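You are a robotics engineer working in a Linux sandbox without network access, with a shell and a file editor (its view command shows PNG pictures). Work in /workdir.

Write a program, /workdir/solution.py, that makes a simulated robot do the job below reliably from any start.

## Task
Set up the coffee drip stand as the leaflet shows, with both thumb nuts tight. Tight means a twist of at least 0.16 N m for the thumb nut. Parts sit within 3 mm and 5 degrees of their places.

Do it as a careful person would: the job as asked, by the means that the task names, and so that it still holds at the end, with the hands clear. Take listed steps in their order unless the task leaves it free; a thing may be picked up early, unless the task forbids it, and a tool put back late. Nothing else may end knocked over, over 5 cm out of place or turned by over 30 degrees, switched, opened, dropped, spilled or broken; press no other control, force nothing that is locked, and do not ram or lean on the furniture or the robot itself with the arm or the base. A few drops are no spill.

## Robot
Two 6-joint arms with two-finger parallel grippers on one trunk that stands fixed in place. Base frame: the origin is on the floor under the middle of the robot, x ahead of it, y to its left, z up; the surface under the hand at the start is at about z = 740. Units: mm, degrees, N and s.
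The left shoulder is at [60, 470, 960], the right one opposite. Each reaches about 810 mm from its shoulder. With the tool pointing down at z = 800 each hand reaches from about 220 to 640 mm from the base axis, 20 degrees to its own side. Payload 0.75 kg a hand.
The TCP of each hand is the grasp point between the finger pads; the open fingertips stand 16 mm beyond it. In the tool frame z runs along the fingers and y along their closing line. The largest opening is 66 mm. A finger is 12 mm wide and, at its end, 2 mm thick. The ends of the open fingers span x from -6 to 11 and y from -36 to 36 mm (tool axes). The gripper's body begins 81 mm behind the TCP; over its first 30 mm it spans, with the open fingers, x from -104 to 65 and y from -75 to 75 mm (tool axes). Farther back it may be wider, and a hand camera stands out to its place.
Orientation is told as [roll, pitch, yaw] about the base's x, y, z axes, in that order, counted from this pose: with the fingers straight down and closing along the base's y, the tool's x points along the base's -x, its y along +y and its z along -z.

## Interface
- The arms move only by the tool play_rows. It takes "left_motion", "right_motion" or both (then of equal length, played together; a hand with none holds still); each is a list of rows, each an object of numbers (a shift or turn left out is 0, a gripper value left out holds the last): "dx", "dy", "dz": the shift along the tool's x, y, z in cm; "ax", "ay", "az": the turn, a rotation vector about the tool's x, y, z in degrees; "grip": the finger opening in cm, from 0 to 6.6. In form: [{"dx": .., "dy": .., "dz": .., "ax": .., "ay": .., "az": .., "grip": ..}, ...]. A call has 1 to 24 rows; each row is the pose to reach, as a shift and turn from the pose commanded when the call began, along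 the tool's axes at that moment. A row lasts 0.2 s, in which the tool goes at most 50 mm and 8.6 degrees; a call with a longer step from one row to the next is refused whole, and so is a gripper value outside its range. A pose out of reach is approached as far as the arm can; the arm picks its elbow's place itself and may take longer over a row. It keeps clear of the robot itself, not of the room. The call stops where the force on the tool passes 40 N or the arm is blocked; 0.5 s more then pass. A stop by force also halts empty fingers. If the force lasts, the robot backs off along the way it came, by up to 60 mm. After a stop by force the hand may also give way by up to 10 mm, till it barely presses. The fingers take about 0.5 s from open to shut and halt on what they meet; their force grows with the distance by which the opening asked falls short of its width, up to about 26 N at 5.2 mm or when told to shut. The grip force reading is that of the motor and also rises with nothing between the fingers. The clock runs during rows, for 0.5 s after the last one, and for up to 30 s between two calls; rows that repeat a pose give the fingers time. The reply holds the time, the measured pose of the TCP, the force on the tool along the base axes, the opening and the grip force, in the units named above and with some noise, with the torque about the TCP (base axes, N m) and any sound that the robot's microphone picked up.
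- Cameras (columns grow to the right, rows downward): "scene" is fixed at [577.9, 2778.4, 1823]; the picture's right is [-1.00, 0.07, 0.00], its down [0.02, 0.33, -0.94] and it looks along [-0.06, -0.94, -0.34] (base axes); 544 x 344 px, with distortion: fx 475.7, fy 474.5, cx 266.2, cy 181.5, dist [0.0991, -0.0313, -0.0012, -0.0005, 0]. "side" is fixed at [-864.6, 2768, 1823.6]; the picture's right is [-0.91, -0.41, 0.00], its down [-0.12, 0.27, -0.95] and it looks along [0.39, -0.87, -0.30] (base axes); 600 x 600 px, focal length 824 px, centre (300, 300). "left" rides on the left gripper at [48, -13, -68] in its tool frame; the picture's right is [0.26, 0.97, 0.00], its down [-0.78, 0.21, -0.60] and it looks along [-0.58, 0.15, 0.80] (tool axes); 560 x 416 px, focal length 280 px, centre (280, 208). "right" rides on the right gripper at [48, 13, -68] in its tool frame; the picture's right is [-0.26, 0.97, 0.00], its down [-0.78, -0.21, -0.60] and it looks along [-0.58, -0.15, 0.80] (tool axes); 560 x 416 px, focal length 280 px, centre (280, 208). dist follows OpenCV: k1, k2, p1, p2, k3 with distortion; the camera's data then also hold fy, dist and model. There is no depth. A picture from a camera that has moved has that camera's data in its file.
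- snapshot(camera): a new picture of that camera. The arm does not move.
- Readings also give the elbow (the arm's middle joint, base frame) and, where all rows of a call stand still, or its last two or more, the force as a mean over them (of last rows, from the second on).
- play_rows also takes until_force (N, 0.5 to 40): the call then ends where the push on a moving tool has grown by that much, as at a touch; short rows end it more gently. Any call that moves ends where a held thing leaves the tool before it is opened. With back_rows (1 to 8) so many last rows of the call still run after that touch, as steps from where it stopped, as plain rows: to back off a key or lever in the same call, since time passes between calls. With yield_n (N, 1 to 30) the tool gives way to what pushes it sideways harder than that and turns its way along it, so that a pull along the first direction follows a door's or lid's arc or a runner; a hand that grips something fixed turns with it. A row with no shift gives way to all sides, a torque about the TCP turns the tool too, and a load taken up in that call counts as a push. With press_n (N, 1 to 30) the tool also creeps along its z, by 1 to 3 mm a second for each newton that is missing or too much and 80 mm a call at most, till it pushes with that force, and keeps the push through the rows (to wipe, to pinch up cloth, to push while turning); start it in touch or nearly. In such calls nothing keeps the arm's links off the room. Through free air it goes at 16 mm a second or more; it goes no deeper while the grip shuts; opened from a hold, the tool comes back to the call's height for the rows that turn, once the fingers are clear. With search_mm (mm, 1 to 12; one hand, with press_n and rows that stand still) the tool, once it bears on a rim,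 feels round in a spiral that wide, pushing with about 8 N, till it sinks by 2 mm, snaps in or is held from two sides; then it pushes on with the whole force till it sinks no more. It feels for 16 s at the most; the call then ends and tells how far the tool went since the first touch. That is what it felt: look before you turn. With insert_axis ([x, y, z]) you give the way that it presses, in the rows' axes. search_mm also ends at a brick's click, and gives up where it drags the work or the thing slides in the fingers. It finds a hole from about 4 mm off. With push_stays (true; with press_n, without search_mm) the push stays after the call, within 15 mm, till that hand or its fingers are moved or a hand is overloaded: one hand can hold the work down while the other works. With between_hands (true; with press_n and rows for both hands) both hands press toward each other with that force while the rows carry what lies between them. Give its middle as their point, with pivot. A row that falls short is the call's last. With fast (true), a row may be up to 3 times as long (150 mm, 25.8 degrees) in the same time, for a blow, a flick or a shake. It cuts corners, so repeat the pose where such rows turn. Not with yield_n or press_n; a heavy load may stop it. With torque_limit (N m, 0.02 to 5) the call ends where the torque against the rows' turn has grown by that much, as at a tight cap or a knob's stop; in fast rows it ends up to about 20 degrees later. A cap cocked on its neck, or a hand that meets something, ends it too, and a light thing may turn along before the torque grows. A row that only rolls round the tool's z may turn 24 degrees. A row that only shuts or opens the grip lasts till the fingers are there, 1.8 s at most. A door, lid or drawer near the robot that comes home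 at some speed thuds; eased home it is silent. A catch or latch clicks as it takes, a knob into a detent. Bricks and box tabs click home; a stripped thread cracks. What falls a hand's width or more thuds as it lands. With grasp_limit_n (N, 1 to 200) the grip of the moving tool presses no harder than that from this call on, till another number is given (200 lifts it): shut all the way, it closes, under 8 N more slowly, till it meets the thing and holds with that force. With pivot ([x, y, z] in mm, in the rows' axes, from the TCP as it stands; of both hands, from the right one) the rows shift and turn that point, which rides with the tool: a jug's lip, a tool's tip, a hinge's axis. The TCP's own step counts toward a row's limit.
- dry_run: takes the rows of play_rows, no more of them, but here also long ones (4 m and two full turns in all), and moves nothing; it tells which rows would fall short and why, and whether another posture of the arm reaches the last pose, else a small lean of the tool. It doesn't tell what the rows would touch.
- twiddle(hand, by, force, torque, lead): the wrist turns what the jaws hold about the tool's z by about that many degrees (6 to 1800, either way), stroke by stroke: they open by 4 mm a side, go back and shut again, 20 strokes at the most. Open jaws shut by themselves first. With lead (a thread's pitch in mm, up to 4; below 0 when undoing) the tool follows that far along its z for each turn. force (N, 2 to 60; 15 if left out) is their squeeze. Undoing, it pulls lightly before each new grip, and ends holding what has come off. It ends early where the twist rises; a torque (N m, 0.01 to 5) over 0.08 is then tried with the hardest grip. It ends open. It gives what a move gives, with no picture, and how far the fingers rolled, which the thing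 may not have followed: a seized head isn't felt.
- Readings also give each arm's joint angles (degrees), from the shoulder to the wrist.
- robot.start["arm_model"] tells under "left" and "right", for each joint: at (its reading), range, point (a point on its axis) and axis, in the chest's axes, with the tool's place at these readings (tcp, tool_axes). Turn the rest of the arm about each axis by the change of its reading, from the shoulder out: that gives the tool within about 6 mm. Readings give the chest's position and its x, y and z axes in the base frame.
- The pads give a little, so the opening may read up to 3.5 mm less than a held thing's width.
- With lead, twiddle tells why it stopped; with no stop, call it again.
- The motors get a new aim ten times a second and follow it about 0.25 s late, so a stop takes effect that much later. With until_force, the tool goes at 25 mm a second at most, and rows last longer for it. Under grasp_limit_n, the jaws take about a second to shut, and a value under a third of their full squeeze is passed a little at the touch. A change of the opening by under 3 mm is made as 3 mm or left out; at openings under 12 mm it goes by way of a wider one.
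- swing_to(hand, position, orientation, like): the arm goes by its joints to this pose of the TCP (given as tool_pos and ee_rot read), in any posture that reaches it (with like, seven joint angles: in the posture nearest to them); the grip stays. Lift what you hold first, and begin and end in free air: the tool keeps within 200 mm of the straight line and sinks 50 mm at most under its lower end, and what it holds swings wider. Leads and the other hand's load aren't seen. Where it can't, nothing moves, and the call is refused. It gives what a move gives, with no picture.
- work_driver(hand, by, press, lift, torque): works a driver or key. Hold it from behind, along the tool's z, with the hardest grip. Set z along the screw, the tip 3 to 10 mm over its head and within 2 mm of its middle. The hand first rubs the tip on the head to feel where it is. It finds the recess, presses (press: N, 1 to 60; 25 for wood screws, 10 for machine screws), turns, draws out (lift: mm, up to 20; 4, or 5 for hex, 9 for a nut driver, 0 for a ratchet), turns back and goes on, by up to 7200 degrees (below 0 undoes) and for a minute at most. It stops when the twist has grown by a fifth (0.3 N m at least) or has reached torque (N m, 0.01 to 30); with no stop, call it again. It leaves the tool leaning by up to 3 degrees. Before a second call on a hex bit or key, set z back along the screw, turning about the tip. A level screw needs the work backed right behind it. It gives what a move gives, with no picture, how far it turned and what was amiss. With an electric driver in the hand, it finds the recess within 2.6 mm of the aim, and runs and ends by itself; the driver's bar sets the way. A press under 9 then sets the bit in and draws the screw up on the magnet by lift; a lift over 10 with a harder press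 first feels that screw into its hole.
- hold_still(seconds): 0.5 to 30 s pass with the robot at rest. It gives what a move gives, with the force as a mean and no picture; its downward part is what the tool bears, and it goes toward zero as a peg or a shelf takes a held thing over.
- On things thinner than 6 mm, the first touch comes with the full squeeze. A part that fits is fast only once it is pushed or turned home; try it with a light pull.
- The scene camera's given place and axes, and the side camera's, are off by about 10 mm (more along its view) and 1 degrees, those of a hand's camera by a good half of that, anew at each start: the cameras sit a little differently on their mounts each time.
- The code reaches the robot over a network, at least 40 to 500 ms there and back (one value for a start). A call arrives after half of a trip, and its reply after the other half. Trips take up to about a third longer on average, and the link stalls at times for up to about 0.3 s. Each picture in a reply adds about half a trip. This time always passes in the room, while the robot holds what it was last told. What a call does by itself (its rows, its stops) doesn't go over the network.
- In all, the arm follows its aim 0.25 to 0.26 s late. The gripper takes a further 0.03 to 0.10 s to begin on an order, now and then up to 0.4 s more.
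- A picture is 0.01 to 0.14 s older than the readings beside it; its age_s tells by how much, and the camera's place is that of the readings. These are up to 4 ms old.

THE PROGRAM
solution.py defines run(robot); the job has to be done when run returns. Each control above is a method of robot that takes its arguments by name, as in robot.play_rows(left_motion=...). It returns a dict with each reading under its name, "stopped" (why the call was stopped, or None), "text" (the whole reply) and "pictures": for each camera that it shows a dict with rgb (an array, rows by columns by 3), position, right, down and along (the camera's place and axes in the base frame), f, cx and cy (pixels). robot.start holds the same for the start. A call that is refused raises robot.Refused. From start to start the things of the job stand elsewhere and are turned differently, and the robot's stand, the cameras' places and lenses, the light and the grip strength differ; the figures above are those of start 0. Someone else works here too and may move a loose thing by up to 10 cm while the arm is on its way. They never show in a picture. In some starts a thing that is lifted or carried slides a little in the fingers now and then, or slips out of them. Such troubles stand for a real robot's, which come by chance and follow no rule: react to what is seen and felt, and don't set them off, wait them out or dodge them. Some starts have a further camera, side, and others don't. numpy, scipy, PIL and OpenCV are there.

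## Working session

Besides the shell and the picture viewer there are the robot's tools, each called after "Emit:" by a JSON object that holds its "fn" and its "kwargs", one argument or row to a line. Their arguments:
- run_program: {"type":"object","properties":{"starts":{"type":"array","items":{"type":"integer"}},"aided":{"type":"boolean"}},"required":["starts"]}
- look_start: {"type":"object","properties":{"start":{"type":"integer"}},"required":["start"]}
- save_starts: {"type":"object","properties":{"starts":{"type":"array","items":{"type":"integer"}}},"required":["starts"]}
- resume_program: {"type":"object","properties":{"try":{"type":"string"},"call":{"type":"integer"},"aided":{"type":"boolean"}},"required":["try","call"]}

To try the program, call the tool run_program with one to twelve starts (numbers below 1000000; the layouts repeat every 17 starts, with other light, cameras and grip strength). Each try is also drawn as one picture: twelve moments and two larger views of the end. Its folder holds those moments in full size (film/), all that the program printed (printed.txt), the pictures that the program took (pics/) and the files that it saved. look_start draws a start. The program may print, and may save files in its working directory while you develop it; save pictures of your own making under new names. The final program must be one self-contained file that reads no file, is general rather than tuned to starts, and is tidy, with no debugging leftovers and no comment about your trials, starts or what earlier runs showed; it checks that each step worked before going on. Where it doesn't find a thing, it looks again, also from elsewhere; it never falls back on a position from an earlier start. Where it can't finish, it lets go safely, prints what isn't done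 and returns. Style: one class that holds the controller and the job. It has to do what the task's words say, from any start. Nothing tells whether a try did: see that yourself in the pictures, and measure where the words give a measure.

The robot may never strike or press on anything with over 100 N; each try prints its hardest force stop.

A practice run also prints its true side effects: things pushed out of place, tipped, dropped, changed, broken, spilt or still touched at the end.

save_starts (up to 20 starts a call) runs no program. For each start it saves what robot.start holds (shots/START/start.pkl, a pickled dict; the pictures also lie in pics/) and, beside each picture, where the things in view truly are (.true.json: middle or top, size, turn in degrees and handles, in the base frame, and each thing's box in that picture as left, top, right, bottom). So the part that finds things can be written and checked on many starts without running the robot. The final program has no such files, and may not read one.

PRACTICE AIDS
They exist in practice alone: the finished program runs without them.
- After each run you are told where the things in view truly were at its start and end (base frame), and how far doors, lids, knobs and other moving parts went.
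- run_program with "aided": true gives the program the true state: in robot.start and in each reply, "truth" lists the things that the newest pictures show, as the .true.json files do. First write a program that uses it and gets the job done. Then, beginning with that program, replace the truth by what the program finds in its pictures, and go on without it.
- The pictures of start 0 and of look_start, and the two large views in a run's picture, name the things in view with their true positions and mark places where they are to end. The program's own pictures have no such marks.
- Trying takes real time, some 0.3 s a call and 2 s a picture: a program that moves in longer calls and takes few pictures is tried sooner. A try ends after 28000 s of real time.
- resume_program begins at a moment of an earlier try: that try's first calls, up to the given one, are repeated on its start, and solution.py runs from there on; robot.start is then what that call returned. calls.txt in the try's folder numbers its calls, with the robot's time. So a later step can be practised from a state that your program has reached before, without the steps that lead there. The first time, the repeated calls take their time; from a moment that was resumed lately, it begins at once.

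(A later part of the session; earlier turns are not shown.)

```bash
cd /workdir && cat src/c_pictures.py src/d_finding.py src/e_consts.py src/f_class.py
```

```text
# ---------------------------------------------------------------- pictures

DRAWS = np.r_[np.zeros((1, 6)), 1.2 * np.random.default_rng(0).standard_normal((2500, 6))]


def develop(rgb):
    """A picture balanced on its bright ground: sharp, and as brightness and two hues both sharp and soft."""
    image = cv2.GaussianBlur(np.float32(rgb), (0, 0), .6)
    pixels = image[::4, ::4].reshape(-1, 3)
    bright = pixels[pixels.sum(1) >= np.percentile(pixels.sum(1), 75)]
    image *= np.float32([.96, .93, .86] / np.maximum(np.median(bright, 0), 1))
    tones = np.dstack([image.mean(2), -np.diff(np.log(image + .05))])
    return Record(image=image, tones=tones, soft=cv2.GaussianBlur(tones, (0, 0), 1.3), free=np.ones_like(image[..., 0]))


def halved(view):
    """The view at half the size, for things so near that their shapes' small faults would show."""
    small = {name: cv2.resize(getattr(view, name), None, fx=.5, fy=.5, interpolation=cv2.INTER_AREA) for name in ('image', 'tones', 'free')}
    lens = Record(focal=view.lens.focal / 2, centre=view.lens.centre / 2 - .25)
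    return Record(lens=lens, soft=cv2.GaussianBlur(small['tones'], (0, 0), 1.3), **small)


def project(lens, camera, points):
    """Pixels and depths of points."""
    seen = carry(inv(camera), points)
    return lens.focal * seen[..., :2] / np.maximum(seen[..., 2:], 1) + lens.centre, seen[..., 2]


def rays_of(lens, camera, pixels):
    return unit(np.c_[(pixels - lens.centre) / lens.focal, np.ones(len(pixels))]) @ camera[:3, :3].T


def sample(image, pixels, border=cv2.BORDER_REPLICATE):
    pixels = np.float32(pixels)
    return cv2.remap(image, pixels[..., 0], pixels[..., 1], cv2.INTER_LINEAR, borderMode=border)


def uncovered(view, pixels):
    return sample(view.free, pixels.reshape(-1, *pixels.shape[-2:]), cv2.BORDER_CONSTANT).reshape(pixels.shape[:-1]) > .99


def showing(view, camera, T, edges):
    return uncovered(view, project(view.lens, camera, carry(T, edges.points))[0])


def contrast(stuffs):
    """Which change of tone tells two stuffs apart, and how clearly."""
    expected = COLOURS[stuffs[:, 1]] - COLOURS[stuffs[:, 0]]
    telling = expected / (SHADINGS[stuffs] ** 2).sum(1)
    return telling, (telling * expected).sum(1)


def agreement(steps, stuffs):
    """How far steps in tone go the way that is expected between two stuffs; 1 for the full step."""
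    telling, clearness = contrast(stuffs)
    return ((steps * telling).sum(-1) + 8 * np.abs(steps[..., 0]) / (1 + clearness ** 2)) / (1 + clearness)


def edge_offsets(view, pixels, normals, stuffs, reach):
    """Seeks along each normal for the step between two stuffs. Gives its offset and its strength."""
    steps = np.arange(-np.ceil(reach) - 2, np.ceil(reach) + 2.1, .5)
    line = pixels + normals * steps[:, None, None]
    image, tones = sample(view.image, line), sample(view.tones, line)
    slope = norm(image[3:] - image[:-3]) / 1.5
    gate = ramp(agreement(tones[5:] - tones[:-5], stuffs), .04, .25)
    steps, before, peak, after = steps[1:-4, None] + .75, slope[:-2], slope[1:-1], slope[2:]
    merit = ((peak >= before) & (peak > after)) * gate * np.minimum(peak, .25) * np.exp(-.85 * (steps / reach) ** 2)
    best = merit.argmax(0), np.arange(len(pixels))
    before, peak, after = before[best], peak[best], after[best]
    offsets = steps[best[0], 0] + np.clip(.25 * (before - after) / np.minimum(before - 2 * peak + after, -1e-6), -.5, .5)
    return offsets, (merit[best] > 0) * gate[best] * ramp(peak, .015, .12)


def visible_edges(view, camera, bodies, k):
    """The edge points of body k that show in a view, with their normals in the picture and the stuffs beside them."""
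    shape, T = bodies[k]
    eye = camera[:3, 3]
    points, tangents = outline(shape, carry(inv(T), eye))
    spots = carry(T, points)
    pixels, depth = project(view.lens, camera, spots)
    keep = (depth > 15) & uncovered(view, pixels)
    if keep.sum() < 6:
        return Record(points=[])
    points, spots, pixels = points[keep], spots[keep], pixels[keep]
    along = project(view.lens, camera, spots + tangents[keep] @ T[:3, :3].T)[0] - pixels
    normals = unit(along)[:, ::-1] * [1, -1]
    rays = rays_of(view.lens, camera, np.concatenate([pixels + step * normals for step in (-1, 1, 0, -3, 3)]))
    far, stuffs, who = (a.reshape(5, -1) for a in trace(bodies, eye, rays))
    narrow_crease = (FLANKS[stuffs[0]] == FLANKS[stuffs[1]]) & (stuffs[:2] != stuffs[3:]).any(0)
    keep = (stuffs[0] != stuffs[1]) & ~narrow_crease & (who[:2] == k).any(0) & (far[2] > norm(spots - eye) - 1.5)
    stuffs = stuffs[:2, keep].T
    return Record(points=points[keep], normals=normals[keep], stuffs=stuffs, outward=((who[0] == k) * 1. - (who[1] == k))[keep],
                  weights=np.minimum(1, .8 * norm(along[keep])) * ramp(contrast(stuffs)[1], -.8, 3.5))


def edge_slopes(lens, camera, T, edges):
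    """How the edges move in the picture with a twist of their body, and with a likely swelling of its outline."""
    spots = carry(T, edges.points)
    pixels, depth = project(lens, camera, spots)
    depth = np.maximum(depth, 15)
    pull = np.c_[edges.normals * lens.focal, ((lens.centre - pixels) * edges.normals).sum(1)] / depth[:, None] @ camera[:3, :3].T
    return np.c_[pull, np.cross(spots - T[:3, 3], pull), edges.outward * np.hypot(.2, .25 * lens.focal / depth)]


def measure_edges(view, camera, T, edges, reach):
    """Offsets of the edges in the picture, their weights and their slopes."""
    pixels = project(view.lens, camera, carry(T, edges.points))[0]
    offsets, weights = edge_offsets(view, pixels, edges.normals, edges.stuffs, reach)
    return offsets, weights * edges.weights * uncovered(view, pixels), edge_slopes(view.lens, camera, T, edges)


def weigh(slopes, weights, offsets):
    """Information and evidence on a twist whatever the swelling, and the swelling's slopes for a given twist."""
    H, g = slopes.T @ (slopes * weights[:, None]), slopes.T @ (weights * offsets)
    share = np.r_[H[6, :6], g[6]] / (H[6, 6] + 1)
    return H[:6, :6] - np.outer(H[6, :6], share[:6]), g[:6] - H[6, :6] * share[6], share


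def edge_support(view, camera, poses, edges):
    """How well the picture bears the edges out, for many poses of their body at once."""
    take = slice(None, None, 1 + len(edges.points) // 150)
    pixels = project(view.lens, camera, carry(poses, edges.points[take]))[0]
    step = sample(view.soft, pixels + 1.5 * edges.normals[take]) - sample(view.soft, pixels - 1.5 * edges.normals[take])
    rarity = 1 / (.1 + ((edges.normals[take] @ edges.normals[take].T) ** 2).mean(1))
    support = np.clip(agreement(step, edges.stuffs[take]), -.3, .5) * uncovered(view, pixels)
    return support @ (edges.weights[take] * rarity) * take.step


def robust(errors, scale):
    return 1 / (1 + (errors / scale) ** 2) ** 2


def root_of(cov):
    values, vectors = np.linalg.eigh(cov)
    return vectors * np.sqrt(np.maximum(values, 0))


def align(looks, bodies, k, cov):
    """Fits body k to its edges. looks are pairs of view and camera pose; cov tells how far off the body may be."""
    seen = [(view, camera, visible_edges(view, camera, bodies, k)) for view, camera in looks]
    seen = [look for look in seen if len(look[2].points) > 5]
    return fit_edges(seen, bodies[k][1], cov) if seen else Record(pose=bodies[k][1], count=0, quality=0)


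def fit_edges(seen, start, cov):
    """A random search that narrows down, then robust least squares. The quality is the share of edges found."""
    twist, root = np.zeros(6), root_of(cov)

    def measure(reach):
        return [np.concatenate(part) for part in
                zip(*(measure_edges(view, camera, nudge(start, twist), edges, reach) for view, camera, edges in seen))]

    doubt, guesses, scale = np.percentile(norm(measure(1)[2][:, :6] @ root), 80), np.zeros((1, 6)), 1.
    while doubt * scale > 1.5:
        draws = DRAWS[:max(30, int(min(300 * doubt, len(DRAWS)) / len(guesses)))]
        guesses = (guesses[:, None] + scale * draws).reshape(-1, 6)
        support = sum(edge_support(view, camera, nudge(start, guesses @ root.T), edges) for view, camera, edges in seen)
        guesses = guesses[np.argsort(.008 * support.max() * (guesses ** 2).sum(1) - support)[:20]]
        twist, scale = root @ guesses[0], .45 * scale
    swelling = 0
    for reach in (3.5, 2.5, 1.5, 1.5):
        offsets, weights, slopes = measure(reach)
        offsets += slopes[:, :6] @ twist
        for scale in (reach, reach / 2, max(reach / 4, .5)):
            information, evidence, share = weigh(slopes, weights * robust(offsets - slopes @ np.r_[twist, swelling], scale), offsets)
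            twist = np.linalg.solve(np.eye(6) + cov @ information, cov @ evidence)
            swelling = share[6] - share[:6] @ twist
    expected = np.concatenate([edges.weights * showing(view, camera, nudge(start, twist), edges) for view, camera, edges in seen])
    found = np.minimum(3 * weights, expected) * robust(offsets - slopes @ np.r_[twist, swelling], 1.3)
    facing = (np.concatenate([edges.normals for *_, edges in seen]) @ turn(Z, np.arange(6) * 30 * DEG)[:, :2, X].T) ** 4
    overall = found.sum() / (expected.sum() + 3)
    return Record(pose=nudge(start, twist), information=information, evidence=evidence, count=expected.sum(),
                  quality=(overall + ((found @ facing + overall) / (expected @ facing + 1)).min()) / 2)


# ---------------------------------------------------------------- the gripper

OPEN, TIP = 66., 16.


def finger_section(back):
    """Extent of a finger at some distance behind its tip: x from and to, y from and to beyond half the opening."""
    flare = np.maximum(back - 42, 0)
    return -2.2 - .364 * back, 7.6 + .201 * back, .101 * back, 2.1 + .439 * back + 1.4 * np.minimum(flare, 12)


def finger_edges(width):
    """Straight edges of both fingers as the hand camera sees them, as points and tangents."""
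    back = np.linspace(2, 40, 26)
    (_, x1, _, y1), (x0, _, y0, _) = finger_section(back), finger_section(1.5 * back)
    lines = [np.c_[x1, y1, TIP - back][::-1], np.c_[np.linspace(6, -.7, 8), np.zeros(8), np.full(8, TIP)],
             np.c_[x0, y0, TIP - 1.5 * back]]
    points = np.concatenate(lines) + [0, width / 2, 0]
    tangents = np.concatenate([np.tile(unit(line[-1] - line[0]), (len(line), 1)) for line in lines])
    return np.r_[points, points * [1, -1, 1]], np.r_[tangents, tangents * [-1, 1, -1]]


def fit_mount(views, mount):
    """Corrects the camera's place on the hand by the outlines of the fingers. Gives it with the fit's quality."""
    seen = []
    for view in views:
        points, tangents = finger_edges(view.width)
        along = project(view.lens, mount, points + tangents)[0] - project(view.lens, mount, points)[0]
        seen.append((view, mount, Record(points=points, normals=unit(along)[:, ::-1] * [1, -1], weights=np.ones(len(points)),
                                         outward=0, stuffs=np.tile([GROUND, BLACK], (len(points), 1)))))
    fit = max((fit_edges(seen, pose(shift), np.diag(spread(6, .35) ** 2)) for shift in 6 * DRAWS[:5, :3]), key=lambda fit: fit.quality)
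    return inv(fit.pose) @ mount, fit.quality


def finger_free(lens, mount, width):
    """Where the picture is not covered by the fingers."""
    free = np.zeros(lens.size, np.uint8)
    free[3:-3, 3:-3] = 1
    outer, inner = np.array([0, 40, 50, 56, 66]), np.array([90, 0])
    (_, x1, _, y1), (x0, _, y0, _) = finger_section(outer), finger_section(inner)
    rim = np.r_[np.c_[x1, y1 + [0, 0, 2, 6, 30], TIP - outer], [[-10, 80, -70]], np.c_[x0, y0, TIP - inner], [[7.6, 0, TIP]]]
    for s in (-1, 1):
        corners = np.int32(project(lens, mount, (rim + [0, width / 2, 0]) * [1, s, 1])[0].round())
        cv2.fillPoly(free, [corners], 0)
    return np.float32(cv2.erode(free, np.ones((7, 7), np.uint8)))


def cover_balls(view, camera, centres, radii):
    """Takes what some balls hide out of a view."""
    for pixel, depth, radius in zip(*project(view.lens, camera, centres), radii):
        if depth > radius + 10 and norm(pixel) < 2000:
            cv2.circle(view.free, tuple(map(int, pixel)), int(view.lens.focal * (1.1 * radius + 1.5) / depth + 2), 0, -1)


# ---------------------------------------------------------------- finding parts by colour

BOARD_Z, COUNTER_Z = 748., 740.
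BOARD = np.array([[-190, -430], [130, 430]])
CELL = 2.

# For each kind: its tell-tale colour, the heights at which that shows, and half its extent from above.
LOOKS = dict(base=('warm', [18], (59, 149)), bridge=('warm', [18], (29, 148)), pan=('dark', [9], (45, 98)),
             beaker=('teal', [65], 26), post=('dark', [40, 80, 120], 8), lid=('dark', [9], 28),
             brush=('brown', [45, 70], 9), disc=('red', [33], 8), grid=('steel', [14], (41, 94)),
             nut=('warm', [12], 13), cup=('steel', [35, 55], 26))


def colour_cue(view, name):
    """How much each pixel looks like a named colour, from 0 to 1."""
    light, redness, yellowness = np.moveaxis(view.soft, -1, 0)
    warmth = redness + yellowness / 2
    if name == 'steel':
        grain = cv2.blur(np.abs(view.tones[..., 0] - light), (7, 7))
        return np.maximum(ramp(light, .75, .55), ramp(grain, .015, .035)) * ramp(warmth, .25, .19)
    return dict(warm=ramp(warmth, .15, .23) * ramp(light, .15, .3), teal=ramp(redness, -.02, -.22), red=ramp(redness, .4, .55),
                dark=ramp(light, .58, .44) * ramp(np.abs(redness), .27, .18), brown=ramp(warmth, .32, .5) * ramp(light, .55, .45))[name]


def mosaic(views, cues, weights, region, height):
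    """The mean of the cues over all views, laid onto a level plane."""
    size = tuple(np.int32((region[1] - region[0]) / CELL))
    total = 0
    for view, cue, weight in zip(views, cues, weights):
        K = np.c_[np.eye(3, 2) * view.lens.focal, [*view.lens.centre, 1]]
        H = K @ inv(view.camera)[:3] @ [[CELL, 0, region[0][X]], [0, CELL, region[0][Y]], [0, 0, height], [0, 0, 1]]
        steep = -rays_of(view.lens, view.camera, np.indices(cue.shape[::-1]).T.reshape(-1, 2))[:, Z].reshape(cue.shape)
        weight = np.float32(weight * ramp(steep, .4, 1) ** 2)
        total = total + cv2.warpPerspective(np.dstack([cue * weight, weight]), H, size, flags=cv2.WARP_INVERSE_MAP | cv2.INTER_LINEAR)
    return total[..., 0] / (total[..., 1] + .05)


def unexplained(view, bodies):
    """Where a view shows neither the fingers nor any of these bodies."""
    covered = np.zeros(view.free.shape, np.uint8)
    for shape, T in bodies:
        pixels, depth = project(view.lens, view.camera, carry(T, shape.points))
        if depth.min() > 15:
            cv2.fillConvexPoly(covered, cv2.convexHull(np.int32(pixels)), 1)
    return view.free * (1 - cv2.dilate(covered, np.ones((5, 5), np.uint8)))


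def colour_seeds(kind, views, bodies, region, count, base=None):
    """The likeliest places for a kind of part, leaving out the leaflet behind the base: score, point and turn."""
    name, heights, extent = LOOKS[kind]
    cues, weights = [colour_cue(view, name) for view in views], [unexplained(view, bodies) for view in views]
    plan = np.mean([mosaic(views, cues, weights, region, BOARD_Z + height) for height in heights], 0)
    reach = int((norm(np.ravel(extent)) + 12) / CELL)
    cells = CELL * (np.indices((2 * reach + 1,) * 2).T - reach)
    yaws, scores = np.arange(-90, 90, 5 if np.ndim(extent) else 180) * DEG, []
    for yaw in yaws:
        beyond = (np.abs(cells @ turn(Z, yaw)[:2, :2]) - extent).max(2) if np.ndim(extent) else norm(cells) - extent
        inside, around = beyond < 0, (beyond > 3) & (beyond < 12)
        scores.append(cv2.filter2D(plan, -1, inside / inside.sum() - .8 * around / around.sum(), borderType=cv2.BORDER_CONSTANT))
    best, seeds = np.max(scores, 0), []
    if base is not None:
        x, y = (region[0] - base + CELL * np.indices(best.shape[::-1]).T).transpose(2, 0, 1)
        best[(x > 158) & (np.abs(y) < x + 130)] = -1
    for _ in range(count):
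        row, column = np.unravel_index(best.argmax(), best.shape)
        point = np.r_[region[0] + CELL * np.array([column, row]), BOARD_Z + np.mean(heights)]
        seeds.append((best[row, column], point, yaws[np.argmax([score[row, column] for score in scores])]))
        cv2.circle(best, (int(column), int(row)), int((np.min(extent) + 10) / CELL), -1, -1)
    return seeds


def resting(kind, point, R):
    """The pose of a part that rests on the board, turned by R, with its tell-tale point over the given one."""
    shape = SHAPES[kind]
    T = pose(point - R[:, Z] * np.mean(LOOKS[kind][1]), R)
    return shifted(T, UP * (BOARD_Z - carry(T, shape.points)[:, Z].min()))


# ---------------------------------------------------------------- paths and poses

# What an arm's readings may be wrong by: joint offsets, sag per N m, the hand's seat, and all the rest.
ARM_ERRORS = np.r_[np.full(6, 2.2 * DEG), np.array([0, .1, .2, .5, .5, 0]) * DEG, spread(.7, .3), spread(.8, .15)]
# Each joint's droop per N m, the play that friction gives it, and the scatter of where it comes to rest.
DROOP, PLAY, SCATTER = np.array([[0, .17, .12, .4, .3, 0], [.11, 1, .45, .13, .17, .14], [.08, .12, .14, .18, .17, .18]]) * DEG
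MODEL_ERROR = np.diag(spread(.15, .15) ** 2)
GOOD_FIT, CLEAR_FIT = .4, .62
COUNTS = dict(bridge=1, pan=1, grid=1, lid=2, beaker=2, post=2, brush=1, disc=2, cup=2, nut=2)
HOLDERS = dict(post='holder', brush='stand')
# Where the left hand looks, told from the stand's base, and its heading in degrees; the right hand mirrors it.
SIGHTS = [(-170, 300, 10), (-40, 420, -20), (110, 340, 15), (100, 170, -15), (-30, 180, 10)]
WORKTOP = np.array([[-240, -520], [290, 520]])
TILTS = dict(beaker=(17,), lid=(17,), disc=(17,), cup=(17,), nut=(20, 55, 90), brush=())


def eased(rows):
    """Shares of a way, a row each, that start and end gently."""
    s = np.linspace(0, 1, int(rows) + 2)[1:, None]
    return s * s * (3 - 2 * s)


def joint_path(side, stops):
    fine = np.concatenate([np.linspace(a, b, 20, endpoint=False) for a, b in zip(stops, stops[1:])] + [stops[-1:]])
    rows = np.maximum(norm(np.diff(forward(side, fine)[:, :3, 3], axis=0)) / 28, norm(np.diff(fine, axis=0)) / (7 * DEG))
    rows = np.r_[0, np.cumsum(rows + 1e-9)]
    return np.stack([np.interp(eased(rows[-1])[:, 0] * rows[-1], rows, joint) for joint in fine.T], 1)


def hand_pose(point, heading=0., lean=0.):
    """The tool pointing down, leant so that the fingers point along heading, with the camera on the near side."""
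    return pose(point, turn(Z, heading) @ turn(Y, -lean) @ DOWN)


def viewing_pose(mount, point, distance, heading, lean):
    """A tool pose from which the point shows above the fingertips in the picture."""
    return hand_pose(point, heading, lean) @ pose(-carry(mount, np.multiply.outer(distance, unit(np.array([0, -.42, 1])))))


def strain(q):
    """How awkward a posture is: 0 when easy, infinite beyond the joints' ranges."""
    straight, flat, twisted = 45 * DEG - q[..., 2], 35 * DEG - q[..., 4], np.abs(q[..., 5]) - 100 * DEG
    cost = sum((np.maximum(excess, 0) / (15 * DEG)) ** 2 for excess in (straight, flat, twisted / 3, np.abs(q[..., 3]) - 60 * DEG))
    return np.where(((q > JOINT_LOW) & (q < JOINT_HIGH)).all(-1), cost, np.inf)


# ---------------------------------------------------------------- room for the arms

# The board with its two rails, the counter and the walls, all told from the stand's base.
FIXTURES = make_shape(block(160, 430, -8, 0, at=(-30, 0)) + block(45, 4, 0, 8, at=(-142, -75)) + block(45, 4, 0, 8, at=(-142, 75))
                      + block(300, 900, -108, -8, at=(85, 0)) + block(600, 50, -108, 700, at=(-200, -650))
                      + block(50, 900, -108, 700, at=(435, 0)))
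# The leaflet leans back somewhere in this space behind the base.
LEAFLET, LEAFLET_PLACE = make_shape(block(60, 300, -60, 320, at=(60, -10))), pose([150, 0, 0], turn(Y, 15 * DEG))


def gripper_balls():
    """The gripper as balls: centre, radius, the room that it should have, and the finger that it is on."""
    balls = []
    for back, across in ((1.2, 4), (5, 3), (10, 3), (17, 3), (26, 3), (38, 3), (53, 2), (72, 2)):
        x0, x1, y0, y1 = finger_section(back)
        r = (y1 - y0) / 2
        balls += [(x, s * (y0 + r), TIP - back, r, 1.5 + back / 6, s)
                  for x in np.linspace(min(x0, -5) + r, max(x1, 8.5) - r, across) for s in (-1, 1)]
    balls += [(48, y, -86, 22, 14, 0) for y in (-13, 13)]
    balls += [(x, y, -104, 24, 14, 0) for x in (-18, 10) for y in (-52, -18, 18, 52)]
    balls += [(x, y, z, 34, 16, 0) for x, z in ((-76, -120), (-48, -132)) for y in (-14, 14)]
    return np.array(balls + [(0, 0, z, 40, 18, 0) for z in (-150, -195)])


GRIPPER = gripper_balls()


def hand_balls(T, width):
    centres = GRIPPER[:, :3] + np.multiply.outer(np.multiply.outer(width, GRIPPER[:, 5] / 2), [0, 1, 0])
    return carry(T, centres), GRIPPER[:, 3], GRIPPER[:, 4]


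def arm_balls(side, T, width, load=None):
    """Centres, radii and wanted room of balls that cover hand, forearm and load at these tool poses."""
    points = chain(side, backward(side, T))[2]
    forearm = points[..., 3:4, :] + np.linspace(.2, 1, 5)[:, None] * (points[..., 2:3, :] - points[..., 3:4, :])
    parts = [hand_balls(T, width), (forearm, np.full(5, 38), np.full(5, 20))]
    if load:
        rim = load.shape.points[::1 + len(load.shape.points) // 60]
        parts.append((carry(T @ load.pose, rim), np.ones(len(rim)), np.full(len(rim), 4)))
    centres, radii, wanted = zip(*parts)
    return np.concatenate(centres, -2), np.concatenate(radii), np.concatenate(wanted)


def gaps(bodies, centres, reach):
    """Distance of points from the nearest body, reckoned only as far as reach."""
    points, gap = centres.reshape(-1, 3), np.broadcast_to(reach, centres.shape[:-1]).astype(float).ravel()
    for shape, T in bodies:
        local = carry(inv(T), points)
        near = np.flatnonzero((np.abs(local - shape.middle) - (shape.high - shape.middle) < gap[:, None]).all(1))
        if len(near):
            gap[near] = np.minimum(gap[near], distance(shape, local[near]))
    return gap.reshape(centres.shape[:-1])


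def ball_gaps(centres, others):
    """Distance of points from the nearest of some balls."""
    squares = (centres ** 2).sum(-1)[..., None] + (others[0] ** 2).sum(-1)[..., None, :] - 2 * centres @ np.swapaxes(others[0], -1, -2)
    return (np.sqrt(np.abs(squares)) - others[1]).min(-1)


def crowding(share):
    """The cost of having only this share of the room that is wanted."""
    return np.where(share > -.2, 6 * np.maximum(1 - share, 0) ** 2, np.inf)


# ---------------------------------------------------------------- grips and seats

def make_grips(turns, depths, *spots):
    """All grips on a kind of part. A spot is a point, a heading, the part's width there and a cost."""
    grips = [Record(pose=hand_pose(point, heading * DEG, lean * DEG) @ pose([-.5, 0, depth - TIP]), width=width,
                    cost=cost + (lean / 40) ** 2 + (max(depths) - depth) / 3)
             for point, heading, width, cost in spots for depth in depths for lean in np.arange(-22.5, 98, 7.5)]
    return Record(spins=spin(np.arange(turns) * 2 * np.pi / turns),
                  **{name: np.array([getattr(grip, name) for grip in grips]) for name in ('pose', 'width', 'cost')})


GRIPS = dict(
    pan=make_grips(2, (4, 6), *[((43.6, y, 14.5), heading, 2.2, (y / 35) ** 2) for y in (-40, -20, 0, 20, 40) for heading in (90, -90)],
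                   *[((0, 96.9, 14.5), heading, 2.2, 2) for heading in (0, 180)]),
    grid=make_grips(2, (6, 10), ((0, 0, 28), 0, 4.4, 0), ((0, 0, 28), 90, 30.4, 4)),
    beaker=make_grips(24, (14,), ((0, 0, 58), 0, 56, 0), ((0, 0, 45), 0, 54, 1)),
    post=make_grips(4, (16,), *[((0, 0, z), 0, 15.4, cost) for z, cost in ((112, .3), (90, 0), (65, .3), (45, 1))]),
    bridge=make_grips(2, (7, 11), *[((0, y, 7), 90, 58.2, (y / 30) ** 2) for y in range(-80, 81, 20)]),
    nut=make_grips(24, (4, 6.5), ((0, 0, 11), 0, 27.6, 0)),
    cup=make_grips(24, (14,), ((0, 0, 44), 0, 55.8, 0), ((0, 0, 34), 0, 55.8, 1)),
    disc=make_grips(24, (4, 7), ((0, 0, 32), 0, 13.7, 0)),
    lid=make_grips(24, (3.5, 6), ((0, 0, 20.5), 0, 18, 0)),
    brush=make_grips(24, (6, 10), ((0, 0, 70), 0, 17.7, 0), ((0, 0, 55), 0, 17.7, .5)))

# The leaflet's steps. For each kind: what it sits on, where along and how high on that, how deep it sinks in,
# the room that it has there on each side, and from how high it may be let down.
STEPS = dict(pan=('base', [0], 18.3, 4.7, 1.4, 0), grid=('pan', [0], 3.5, 14.2, 1.3, 0),
             beaker=('grid', [-CUP_Y, CUP_Y], 14.2, 2.5, 3, 0), post=('base', [-POST_Y, POST_Y], 18.3, 22.7, .7, 0),
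             bridge=('post', [0], 130, 24, .8, 0), nut=('post', [0], 148.5, 5.5, .8, 0),
             cup=('bridge', [-CUP_Y, CUP_Y], -.6, 12.6, 1.2, 0), disc=('cup', [0], 17, 41, 2, 20),
             lid=('cup', [0], 52, 6, 2, 0), brush=('bridge', [0], -19, 31, 1, 10))
# The thread: its pitch, how far a nut runs down it, and the twist at which the turning stops (N m).
PITCH, RUN, TWIST = 1., 6.5, .22


def rise_of(kind):
    """How far a part has to be lifted to come out of any seat or holder."""
    return max(15, STEPS[kind][3] + 10)


def opened(width, room):
    return np.clip(width + 2 * room, 13, OPEN)


def backed(T, way):
    """The tool drawn back along its fingers."""
    return T @ pose(np.multiply.outer(way, -UP))
# ---------------------------------------------------------------- the controller and the job

class DripStand:
    def __init__(self, robot):
        self.robot, self.things, self.cov = robot, [], np.zeros((0, 0))
        self.base, self.board, self.dice = None, pose([500, 0, BOARD_Z]), np.random.default_rng(0)
        self.setbacks, self.last_seen = 0, None
        self.arms = [self.make_arm('left', 1), self.make_arm('right', -1)]
        self.note(robot.start)
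        for arm in self.arms:
            arm.seen_at, arm.aim = arm.q, self.command_for(arm, arm.q)
            arm.doubt[:, 0, 0] += (.2 * DEG + PLAY) ** 2

    def make_arm(self, name, side):
        picture = self.robot.start['pictures'][name]
        mount = pose([47.4, -12.3 * side, -67.8], Rotation.from_euler('ZXZ', [-90 - 14.83 * side, 36.64, 180], True).as_matrix())
        return Record(name=name, side=side, mount=mount, errors=np.zeros(24), states=self.add_states(ARM_ERRORS), load=None,
                      lens=Record(focal=picture['f'], centre=np.array([picture['cx'], picture['cy']]) - .5, size=picture['rgb'].shape[:2]),
                      play=PLAY, doubt=np.eye(2) * ((.05 * DEG + .2 * PLAY) ** 2)[:, None, None])

    def note(self, reply):
        self.reply = reply
        for arm in self.arms:
            arm.q, arm.width = read_joints(reply, arm.name, arm.side), reply[arm.name + '_width']
```

```bash
cd /workdir && cat src/g_filter.py src/h_motion.py src/i_survey.py src/j_planning.py
```

```text
    # ------------------------------------------------------------ where things are

    def add_states(self, deviations):
        first = len(self.cov)
        self.cov = np.pad(self.cov, (0, len(deviations)))
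        self.cov[first:, first:] = np.diag(deviations ** 2)
        return np.arange(first, len(self.cov))

    def add_thing(self, kind, T, deviations):
        thing = Record(kind=kind, shape=SHAPES[kind], pose=T, holder=None, states=self.add_states(deviations), placed=kind == 'base')
        self.things.append(thing)
        return thing

    def reset(self, thing, T, deviations):
        """Forgets what was known of a thing's pose."""
        thing.pose = inv(self.tool(thing.holder)) @ T if thing.holder else T
        self.cov[thing.states] = self.cov[:, thing.states] = 0
        self.loosen(thing, deviations)

    def loosen(self, thing, deviations):
        self.cov[thing.states, thing.states] += deviations ** 2

    def stir(self, shift):
        """The stand may have been pushed a little, with all that sits on it."""
        A = np.zeros((len(self.cov), 6))
        for thing in self.things:
            if thing.placed:
                A[thing.states] = lever(thing.pose[:3, 3] - self.base.pose[:3, 3]) * spread([shift, shift, 0], [0, 0, shift / 3])
        self.cov += A @ A.T

    def forget(self, thing):
        """Takes a thing off the map, to be sought again."""
        self.hand_over(thing, None)
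        self.things, self.last_seen = [known for known in self.things if known is not thing], thing.pose[:3, 3]

    def tool(self, arm, q=None):
        """The true pose of the tool at some joint readings."""
        q = arm.q if q is None else q
        offsets, sag, flange, slack = arm.errors.reshape(4, 6)
        T = forward(arm.side, q + offsets + sag * sagging(arm.side, q)) @ nudge(np.eye(4), flange)
        return pose(T[..., :3, 3] + slack[:3], Rotation.from_rotvec(slack[3:]).as_matrix() @ T[..., :3, :3])

    def joints_for(self, arm, T):
        """The joint readings at which the tool truly has these poses."""
        offsets, sag, flange, slack = arm.errors.reshape(4, 6)
        T = pose(T[..., :3, 3] - slack[:3], Rotation.from_rotvec(-slack[3:]).as_matrix() @ T[..., :3, :3])
        q = backward(arm.side, T @ inv(nudge(np.eye(4), flange))) - offsets
        return q - sag * sagging(arm.side, q)

    def where(self, thing):
        return self.tool(thing.holder) @ thing.pose if thing.holder else thing.pose

    def bodies(self):
        return [(thing.shape, self.where(thing)) for thing in self.things]

    def tool_sensitivity(self, arm, q, point):
        """How a point that rides on the tool moves with the filter's states."""
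        T, J, A = self.tool(arm, q), jacobian(arm.side, q + arm.errors[:6]), np.zeros((6, len(self.cov)))
        A[:, arm.states] = lever(point - T[:3, 3]) @ np.c_[J, J * sagging(arm.side, q), axes_of(T), np.eye(6)]
        return A

    def sensitivity(self, thing):
        """How a thing moves with the filter's states."""
        arm = thing.holder
        A = self.tool_sensitivity(arm, arm.q, self.where(thing)[:3, 3]) if arm else np.zeros((6, len(self.cov)))
        A[:, thing.states] = axes_of(self.tool(arm)) if arm else np.eye(6)
        return A

    def refresh_slack(self, arm, q):
        """The error that the arm's model leaves out is another one in another posture."""
        kept, states = .98 * np.exp(-norm(q - arm.seen_at) / (25 * DEG)), arm.states[18:]
        arm.errors[18:] *= kept
        arm.seen_at = q
        self.cov[states] *= kept
        self.cov[:, states] *= kept
        self.cov[states, states] += (1 - kept ** 2) * ARM_ERRORS[18:] ** 2

    def hand_over(self, thing, holder):
        """From now on the thing rides on this arm's tool, or with None stands by itself."""
        T, A, change = self.where(thing), self.sensitivity(thing), np.eye(len(self.cov))
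        if holder:
            self.refresh_slack(holder, holder.q)
            A = axes_of(self.tool(holder)).T @ (A - self.tool_sensitivity(holder, holder.q, T[:3, 3]))
            T = inv(self.tool(holder)) @ T
            holder.load = thing
        if thing.holder:
            thing.holder.load = None
        change[thing.states] = A
        self.cov = change @ self.cov @ change.T
        thing.pose, thing.holder = T, holder

    def gain(self, cov, A, information):
        """Kalman gain for a measurement of the twist A @ states, and the covariance after it."""
        gain = cov @ A.T @ np.linalg.inv(np.eye(6) + information @ A @ cov @ A.T)
        cov = cov - gain @ information @ A @ cov
        return gain, (cov + cov.T) / 2

    def correct(self, A, information, evidence):
        gain, self.cov = self.gain(self.cov, A, information)
        step = gain @ evidence
        for arm in self.arms:
            arm.errors += step[arm.states]
        for thing in self.things:
            thing.pose = nudge(thing.pose, step[thing.states])

    def pin(self, thing, T, deviations, support=None):
        """Takes in that a thing has about this pose, on a support or in the room."""
        A, information = self.sensitivity(thing), np.diag(deviations ** -2.)
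        if support:
            A = A - lever(T[:3, 3] - support.pose[:3, 3]) @ self.sensitivity(support)
        self.correct(A, information, information @ delta(T, self.where(thing)))

    def snap(self, arm):
        self.note(self.robot.hold_still(seconds=.5))
        view = develop(self.robot.snapshot(camera=arm.name)['pictures'][arm.name]['rgb'])
        view.arm, view.q, view.width, view.lens = arm, arm.q, arm.width, arm.lens
        other = self.other(arm)
        view.other_arm = arm_balls(other.side, self.tool(other), other.width)
        return view

    def camera(self, view):
        return self.tool(view.arm, view.q) @ view.arm.mount

    def absorb(self, view, only=None, suspect=None):
        """Corrects the map and the arm by a picture. Gives the quality of the fit of each thing that should show in it."""
        arm, fits = view.arm, {}
        view.free = finger_free(view.lens, arm.mount, view.width)
        cover_balls(view, self.camera(view), *view.other_arm[:2])
        self.refresh_slack(arm, view.q)
        view.small = halved(view)
        for thing in sorted(self.things if only is None else only, key=lambda thing: (thing is suspect, -self.prominence(view, thing))):
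            fit, A = self.match(view, thing)
            if thing is suspect and fit.count > 12 and fit.quality < .8 and self.follow(view, thing, fit.quality):
                fit, A = self.match(view, thing)
            if fit.count > 12:
                fits[id(thing)] = fit.quality
                if fit.quality > GOOD_FIT:
                    damping = np.linalg.inv(np.eye(6) + fit.information @ MODEL_ERROR)
                    self.correct(A, damping @ fit.information, damping @ fit.evidence)
        view.camera = self.camera(view)
        return fits

    def match(self, view, thing, T=None, cov=None):
        """Fits a thing in a view, from the map or from a guess. Gives the fit and how it depends on the filter's states."""
        k, bodies, camera = [known is thing for known in self.things].index(True), self.bodies(), self.camera(view)
        A = self.sensitivity(thing) - self.tool_sensitivity(view.arm, view.q, bodies[k][1][:3, 3])
        near = norm(carry(bodies[k][1], thing.shape.middle) - camera[:3, 3]) < 125
        if T is not None:
            bodies[k] = thing.shape, T
        return align([(view.small if near else view, camera)], bodies, k, A @ self.cov @ A.T + MODEL_ERROR if cov is None else cov), A

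    def follow(self, view, thing, quality):
        """Tries whether a thing has slid or tipped, and if the view says so, takes it there."""
        T, fits = self.where(thing), []
        pivot = self.tool(thing.holder)[:3, 3] if thing.holder else carry(T, thing.shape.middle)
        for shift, angle in ((2, 3), (6, 9)):
            about = lever(T[:3, 3] - pivot) * spread(shift, angle * min(1, 60 / thing.shape.radius))
            rough = self.match(view, thing, T, about @ about.T)[0]
            fits.append(self.match(view, thing, rough.pose, about @ about.T / 9)[0])
        best = max(fits, key=lambda fit: fit.quality * (fit.count > 12))
        if best.quality < max(quality + .15, GOOD_FIT + .1):
            return False
        self.reset(thing, best.pose, spread(1.5, 2))
        return True

    def prominence(self, view, thing):
        """How much of a thing should show in a view."""
        pixels, depth = project(view.lens, self.camera(view), carry(self.where(thing), thing.shape.points[::8]))
        return ((depth > 15) & uncovered(view, pixels)).mean() * thing.shape.radius / max(depth.mean(), 60)

    # ------------------------------------------------------------ moving

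    def send(self, arm, poses, grip=None, **options):
        """Plays commanded poses, a row each, in one call. Tells whether they all ran."""
        rows = [dict(zip(('dx', 'dy', 'dz', 'ax', 'ay', 'az'), map(float, delta(inv(arm.aim) @ T, np.eye(4)) / spread(10, 1)))) for T in poses]
        if grip is not None:
            rows[0]['grip'] = float(np.clip(grip, 0, OPEN)) / 10
        self.note(self.robot.play_rows(**{arm.name + '_motion': rows}, **options))
        ran = not self.reply['stopped'] and 'out of reach' not in self.reply['text']
        arm.aim = poses[-1] if ran else forward(arm.side, arm.q)
        return ran

    def play(self, arm, aims, grip=None, **options):
        """Plays commanded poses in steps that a row can take. After a stop the arm is made to stay where it is."""
        poses = [arm.aim]
        for T in aims:
            twist, start = delta(T, poses[-1]), poses[-1]
            count = int(max(norm(twist[:3]) / 48, norm(twist[3:]) / (8.4 * DEG))) + 1
            poses += [nudge(start, twist * (k + 1) / count) for k in range(count)]
        for first in range(1, len(poses), 24):
            if not self.send(arm, poses[first:first + 24], grip, **options):
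                arm.stop = self.reply['stopped'] or 'out of reach'
                arm.doubt[:, 0, 0] += (.1 * DEG + PLAY / 2) ** 2
                self.send(arm, [self.command_for(arm, arm.q)])
                if 'torque_limit' not in options or 'torque' not in arm.stop:
                    raise RuntimeError('the %s arm was stopped: %s' % (arm.name, arm.stop))
                return False
        return True

    def command_for(self, arm, q):
        return forward(arm.side, q - DROOP * sagging(arm.side, q))

    def drive(self, arm, path, grip=None, free=True, **options):
        """Follows joint readings, a row each. Each joint is led by the play that its friction gives it."""
        steps = np.diff(np.vstack([arm.q, path]), axis=0)
        heading = np.sign(steps) * (np.abs(steps).sum(0) > .5 * SCATTER)
        led = path + heading * arm.play
        done = self.play(arm, self.command_for(arm, np.vstack([led, led[-1], path[-1]])), grip, **options)
        if done and free:
            self.learn_play(arm, path[-1], heading[-1], np.abs(steps).sum())
        return done

    def learn_play(self, arm, goal, heading, way):
        """Splits each joint's miss into an error of the commanded pose and an error of the play."""
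        arm.doubt += np.diag([.03 * DEG + .0015 * way, .015 * DEG + .0007 * way]) ** 2 * (.5 + PLAY / DEG)[:, None, None] ** 2
        H = np.c_[np.abs(heading), -heading][:, None]
        link = arm.doubt @ H.transpose(0, 2, 1)
        gain = link / (H @ link + SCATTER[:, None, None] ** 2)
        arm.doubt -= gain @ H @ arm.doubt
        offset, more = gain[..., 0].T * np.clip(arm.q - goal, -2 * DEG, 2 * DEG)
        arm.aim, arm.play = self.command_for(arm, goal + offset), np.clip(arm.play + more, 0, 1.8 * DEG)

    def move(self, arm, goal, pace, free=True):
        """Takes the tool straight to a true pose, at about pace mm a row."""
        start = self.tool(arm)
        twist = delta(goal, start)
        shares = eased(max(norm(twist[:3]) / pace, norm(twist[3:]) / (5 * DEG)))
        self.drive(arm, self.joints_for(arm, nudge(start, shares * twist)), free=free)

    def settle(self, arm, goal, within, free=True):
        """Takes the tool to a true pose and then takes out what it misses."""
        for _ in range(4):
            if norm(delta(goal, self.tool(arm)) * [1, 1, .5 * free, 80, 80, 80]) < within:
                break
            self.move(arm, goal, 8, free=free)

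    def set_grip(self, arm, width):
        self.play(arm, [arm.aim], width)

    def travel(self, arm, goal, grip=None):
        """Takes the tool to a true pose round all that is in the way."""
        stops = self.find_way(arm, goal, max(arm.width, grip or 0))
        self.drive(arm, joint_path(arm.side, [arm.q, *stops]), grip)

    def park(self, arm):
        goal = hand_pose([300, 400 * arm.side, 1060])
        if norm(delta(goal, self.tool(arm))) > 40:
            self.travel(arm, goal, None if arm.load else OPEN)

    # ------------------------------------------------------------ finding things

    def best_looks(self, views, shape, T, count):
        """The views that show a pose best, with their cameras."""
        def merit(view):
            spots = carry(T, shape.points[::8])
            pixels, depth = project(view.lens, view.camera, spots)
            return ((depth > 15) & uncovered(view, pixels)).mean() ** 3 / norm(spots[0] - view.camera[:3, 3]) ** 2
        return [(view, view.camera) for view in sorted(views, key=merit, reverse=True)[:count]]

    def fit_at(self, kind, views, others, point, yaw):
        """The best fit of a kind of part near a point, trying it upright first and then leaning or lying."""
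        shape, key, best = SHAPES[kind], np.mean(LOOKS[kind][1]), None
        looks = self.best_looks(views, shape, resting(kind, point, turn(Z, yaw)), 1 if shape.radius > 90 else 3)

        def attempt(T, shift, angle):
            about_key = lever(-key * T[:3, Z])
            fit = align(looks, others + [(shape, T)], len(others), about_key @ np.diag(spread(shift, angle) ** 2) @ about_key.T)
            return fit if fit.count > 15 else Record(quality=0, pose=T)

        tilts = TILTS.get(kind, ())
        leans = [[(0, 0)]] + [[(tilt, heading) for heading in range(0, 360, 45 if tilt < 180 else 360)] for tilt in tilts]
        for group in leans:
            for tilt, heading in group:
                R = turn(Z, heading * DEG) @ turn(Y, tilt * DEG) @ turn(Z, yaw)
                fit = attempt(resting(kind, point, R), [4, 4, 3], [8, 8, .01] if tilts else [2, 2, 25 if kind == 'post' else 3])
                fit = attempt(fit.pose, 1.5, [4, 4, .01] if tilts else 1) if fit.quality > .15 else fit
                best = fit if best is None or fit.quality > best.quality + .02 else best
            if best.quality > CLEAR_FIT:
                break
        return best

    def find(self, kind, views, region, count=1):
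        """Poses of parts of a kind that the views show and the map lacks, best first."""
        others, fits = self.bodies(), []
        for score, point, yaw in colour_seeds(kind, views, others, region, count + 3, self.board[:2, 3] if self.base else None):
            if score > .1 and sum(fit.quality > CLEAR_FIT for fit in fits) < count:
                fit = self.fit_at(kind, views, others + [(SHAPES[kind], fit.pose) for fit in fits], point, yaw)
                if fit.quality > GOOD_FIT and all(norm(fit.pose[:3, 3] - known.pose[:3, 3]) > 12 for known in fits):
                    fits.append(fit)
        return sorted(fits, key=lambda fit: -fit.quality)[:count]

    def view_of(self, arm, point, heading, distance=340):
        """Takes a picture of a point from above."""
        leans = np.arange(-5, 60, 5)
        T = viewing_pose(arm.mount, np.array(point, float), distance, heading * DEG, leans * DEG)
        self.travel(arm, T[(strain(self.joints_for(arm, T)) + (leans / 20) ** 2).argmin()], OPEN)
        return self.snap(arm)

    def look(self, arm, suspect=None):
        """Takes a picture and corrects the map by it. Gives how well the suspect fits, or None if it is out of view."""
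        return self.absorb(self.snap(arm), suspect=suspect).get(id(suspect))

    def first_views(self, arm):
        """Looks at the middle of the counter until the camera's place on the hand and the stand's base are known."""
        views = []
        for x, y, heading in ((510, -20, -25), (400, 50, -5), (560, 120, 0), (480, -90, -40), (620, 0, -30)):
            views.append(self.view_of(arm, [x, y * arm.side, BOARD_Z], heading * arm.side))
            if len(views) > 1:
                arm.mount, quality = fit_mount(views, arm.mount)
                for view in views:
                    self.absorb(view, [])
                    for fit in [] if self.things else self.find('base', [view], np.array([[300, -380], [800, 330]])):
                        if fit.quality > .55:
                            self.base = self.add_thing('base', pose([*fit.pose[:2, 3], BOARD_Z]), spread([12, 12, .3], [.02, .02, 1.5]))
                if self.things and quality > .65:
                    break
        if not self.things:
            raise RuntimeError("the stand's base is not in sight")
        for view in views:
            self.absorb(view)
        self.board = self.base.pose
        return views

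    def survey(self):
        """Maps the base and all loose parts."""
        views = []
        for arm in self.arms:
            self.park(arm)
        for arm in self.arms:
            views += self.first_views(arm)
            for x, y, heading in SIGHTS:
                views.append(self.view_of(arm, carry(self.base.pose, np.array([x, y * arm.side, 0])), heading * arm.side))
                self.absorb(views[-1])
            self.park(arm)
        self.board = self.base.pose
        for kind, count in COUNTS.items():
            self.adopt(kind, self.find(kind, views, self.board[:2, 3] + WORKTOP, count), views)

    def parts(self, kind):
        return [thing for thing in self.things if thing.kind == kind]

    def seek(self, kind):
        """Looks for the parts of a kind that the map lacks: where one was last, then all over the counter."""
        places = [carry(self.board, np.array([x, y * side, 0])) for side in (1, -1) for x, y, _ in SIGHTS]
        if self.last_seen is not None:
            near = np.r_[self.last_seen[:2], BOARD_Z]
            places = [near + [x, 0, 0] for x in (0, -60)] + sorted(places, key=lambda place: norm(place - near))
        views, self.last_seen = [], None
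        for place in places:
            missing = COUNTS[kind] - len(self.parts(kind))
            if missing:
                arm = self.arms[int(place[Y] < 0)]
                self.park(self.other(arm))
                x, y, _ = place - shoulder(arm.side)
                views.append(self.view_of(arm, place, np.arctan2(y, x) / DEG + self.dice.uniform(-30, 30), 300))
                self.absorb(views[-1])
                if len(views) > 1:
                    self.adopt(kind, self.find(kind, views, self.board[:2, 3] + WORKTOP, missing), views)

    def adopt(self, kind, fits, views):
        """Adds parts to the map."""
        things = [self.add_thing(kind, fit.pose, spread(4, [4, 4, 3 if len(GRIPS[kind].spins) < 5 else .01])) for fit in fits]
        for view in views:
            self.absorb(view, things)
        for thing in things:
            self.lay_flat(thing)
            if kind in HOLDERS and tilt_of(thing.pose) < 5 * DEG and len(self.parts(HOLDERS[kind])) < COUNTS[kind]:
                self.add_thing(HOLDERS[kind], levelled(thing.pose), spread([2, 2, .5], [.1, .1, 3 if kind == 'post' else .01]))
        return things

    def lay_flat(self, thing):
        """Takes in that a part which stands upright well inside the board's edges lies flat on it."""
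        level = levelled(thing.pose)
        x, y, z = carry(inv(self.board), level[:3, 3])
        rest = 8 * (thing.kind == 'bridge')
        if tilt_of(thing.pose) < 9 * DEG and abs(z - rest) < 7 and (np.abs([x, y] - BOARD.mean(0)) < BOARD[1] - BOARD.mean(0) - 4).all():
            self.pin(thing, shifted(level, (rest - z) * UP), spread([1e3, 1e3, .3], [.4, .4, 1e3]), self.base)

    # ------------------------------------------------------------ planning

    def other(self, arm):
        return self.arms[arm is self.arms[0]]

    def obstacles(self, but=None):
        """The furniture and all things that stand by themselves."""
        return [(FIXTURES, self.board)] + [(thing.shape, thing.pose) for thing in self.things if not thing.holder and thing is not but]

    def pose_cost(self, arm, T, width, bodies, load=None, extra=0., mind_other=False):
        """The cost of tool poses by how near the arm comes to anything; infinite where it would touch."""
        centres, radii, wanted = arm_balls(arm.side, T, width, load)
        reach = radii + wanted + extra
        gap = gaps(bodies, centres, reach)
        if mind_other:
            other = self.other(arm)
            balls = arm_balls(other.side, self.tool(other), other.width, other.load)
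            near = np.flatnonzero(norm(centres[:, ::6, None] - balls[0][::4]).min((1, 2)) < 250)
            gap[near] = np.minimum(gap[near], ball_gaps(centres[near], balls))
        inside = (radii + 10 - gaps([(LEAFLET, self.board @ LEAFLET_PLACE)], centres, radii + 10)).max(-1)
        return crowding(((gap - radii) / (wanted + extra)).min(-1)) + (inside / 20) ** 2

    def holding_costs(self, arm, thing, T, width, room, own=()):
        """The cost of each tool pose for taking or leaving a part, with the fingers opening by room on each side."""
        cost = np.max([strain(self.joints_for(arm, at)) for at in (T, shifted(T, rise_of(thing.kind) * UP), backed(T, 50))], 0)
        width, worst, bodies = np.broadcast_to(width, cost.shape), np.zeros(cost.shape), self.obstacles(thing)
        for way, opening, more in [(way, opened(width, room), own) for way in (0, 12, 25, 50)] + [(0, width + 2, ())]:
            fit = np.isfinite(cost + worst)
            if fit.any():
                worst[fit] = np.maximum(worst[fit], self.pose_cost(arm, backed(T[fit], way), opening[fit], [*bodies, *more]))
        return cost + worst

    def grip_costs(self, thing, W, room):
        """The cost for each arm of each grip, in each turn of the part's symmetry, with the part at W."""
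        grips = GRIPS[thing.kind]
        return np.array([self.holding_costs(arm, thing, W @ grips.spins @ grips.pose[:, None], grips.width[:, None], room, [(thing.shape, W)])
                         for arm in self.arms])

    def way_costs(self, arm, ways, width):
        """The cost of ways through the air, each given by its stops as joint readings."""
        lengths = norm(np.diff(forward(arm.side, ways)[..., :3, 3], axis=1)) + 150 * norm(np.diff(ways, axis=1))
        counts = np.int32(lengths.max(0) / 28) + 1
        q = np.concatenate([np.linspace(ways[:, k], ways[:, k + 1], count + 1, axis=1)[:, 1:] for k, count in enumerate(counts)], 1)
        cost = self.pose_cost(arm, self.tool(arm, q.reshape(-1, 6)), width, self.obstacles(), arm.load, 25, True).reshape(len(ways), -1)
        cost = np.where(np.isfinite(cost), cost, 200) ** 2
        return lengths.sum(1) / 150 + (cost * np.repeat(lengths / counts, counts, 1)).sum(1) / 30, np.sqrt(cost.max(1))

    def find_way(self, arm, goal, width):
        """The best of many ways to a tool pose that rise and draw in at both ends."""
        ends = np.array([self.tool(arm), goal])
        inward = unit((shoulder(arm.side) - ends[:, :3, 3]) * [1, 1, 0])
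        for count, scale in ((24, 1), (80, 1.7)):
            draws = self.dice.random((count, 2, 2, 1)) * np.linspace(0, scale, count)[:, None, None, None] ** .5
            stops = self.joints_for(arm, shifted(ends, 180 * draws[:, :, 0] * UP + 130 * draws[:, :, 1] * inward))
            stops = stops[np.isfinite(strain(stops).sum(1)) | (np.arange(count) == 0)]
            ways = np.concatenate([np.tile(arm.q, (len(stops), 1, 1)), stops, np.tile(self.joints_for(arm, goal), (len(stops), 1, 1))], 1)
            cost, worst = self.way_costs(arm, ways, width)
            if worst[cost.argmin()] < 4:
                break
        if worst[cost.argmin()] > 100:
            raise RuntimeError('there is no free way for the %s arm' % arm.name)
        return ways[cost.argmin(), 1:]

    def standoff(self, arm, T, width):
        """The tool drawn back from a grip until it is clear of things."""
        ways = np.arange(50, 140, 15.)
        poses = backed(T, ways)
        cost = strain(self.joints_for(arm, poses)) + self.pose_cost(arm, poses, width, self.obstacles(), extra=15) + ways / 60
        return poses[cost.argmin()]
```

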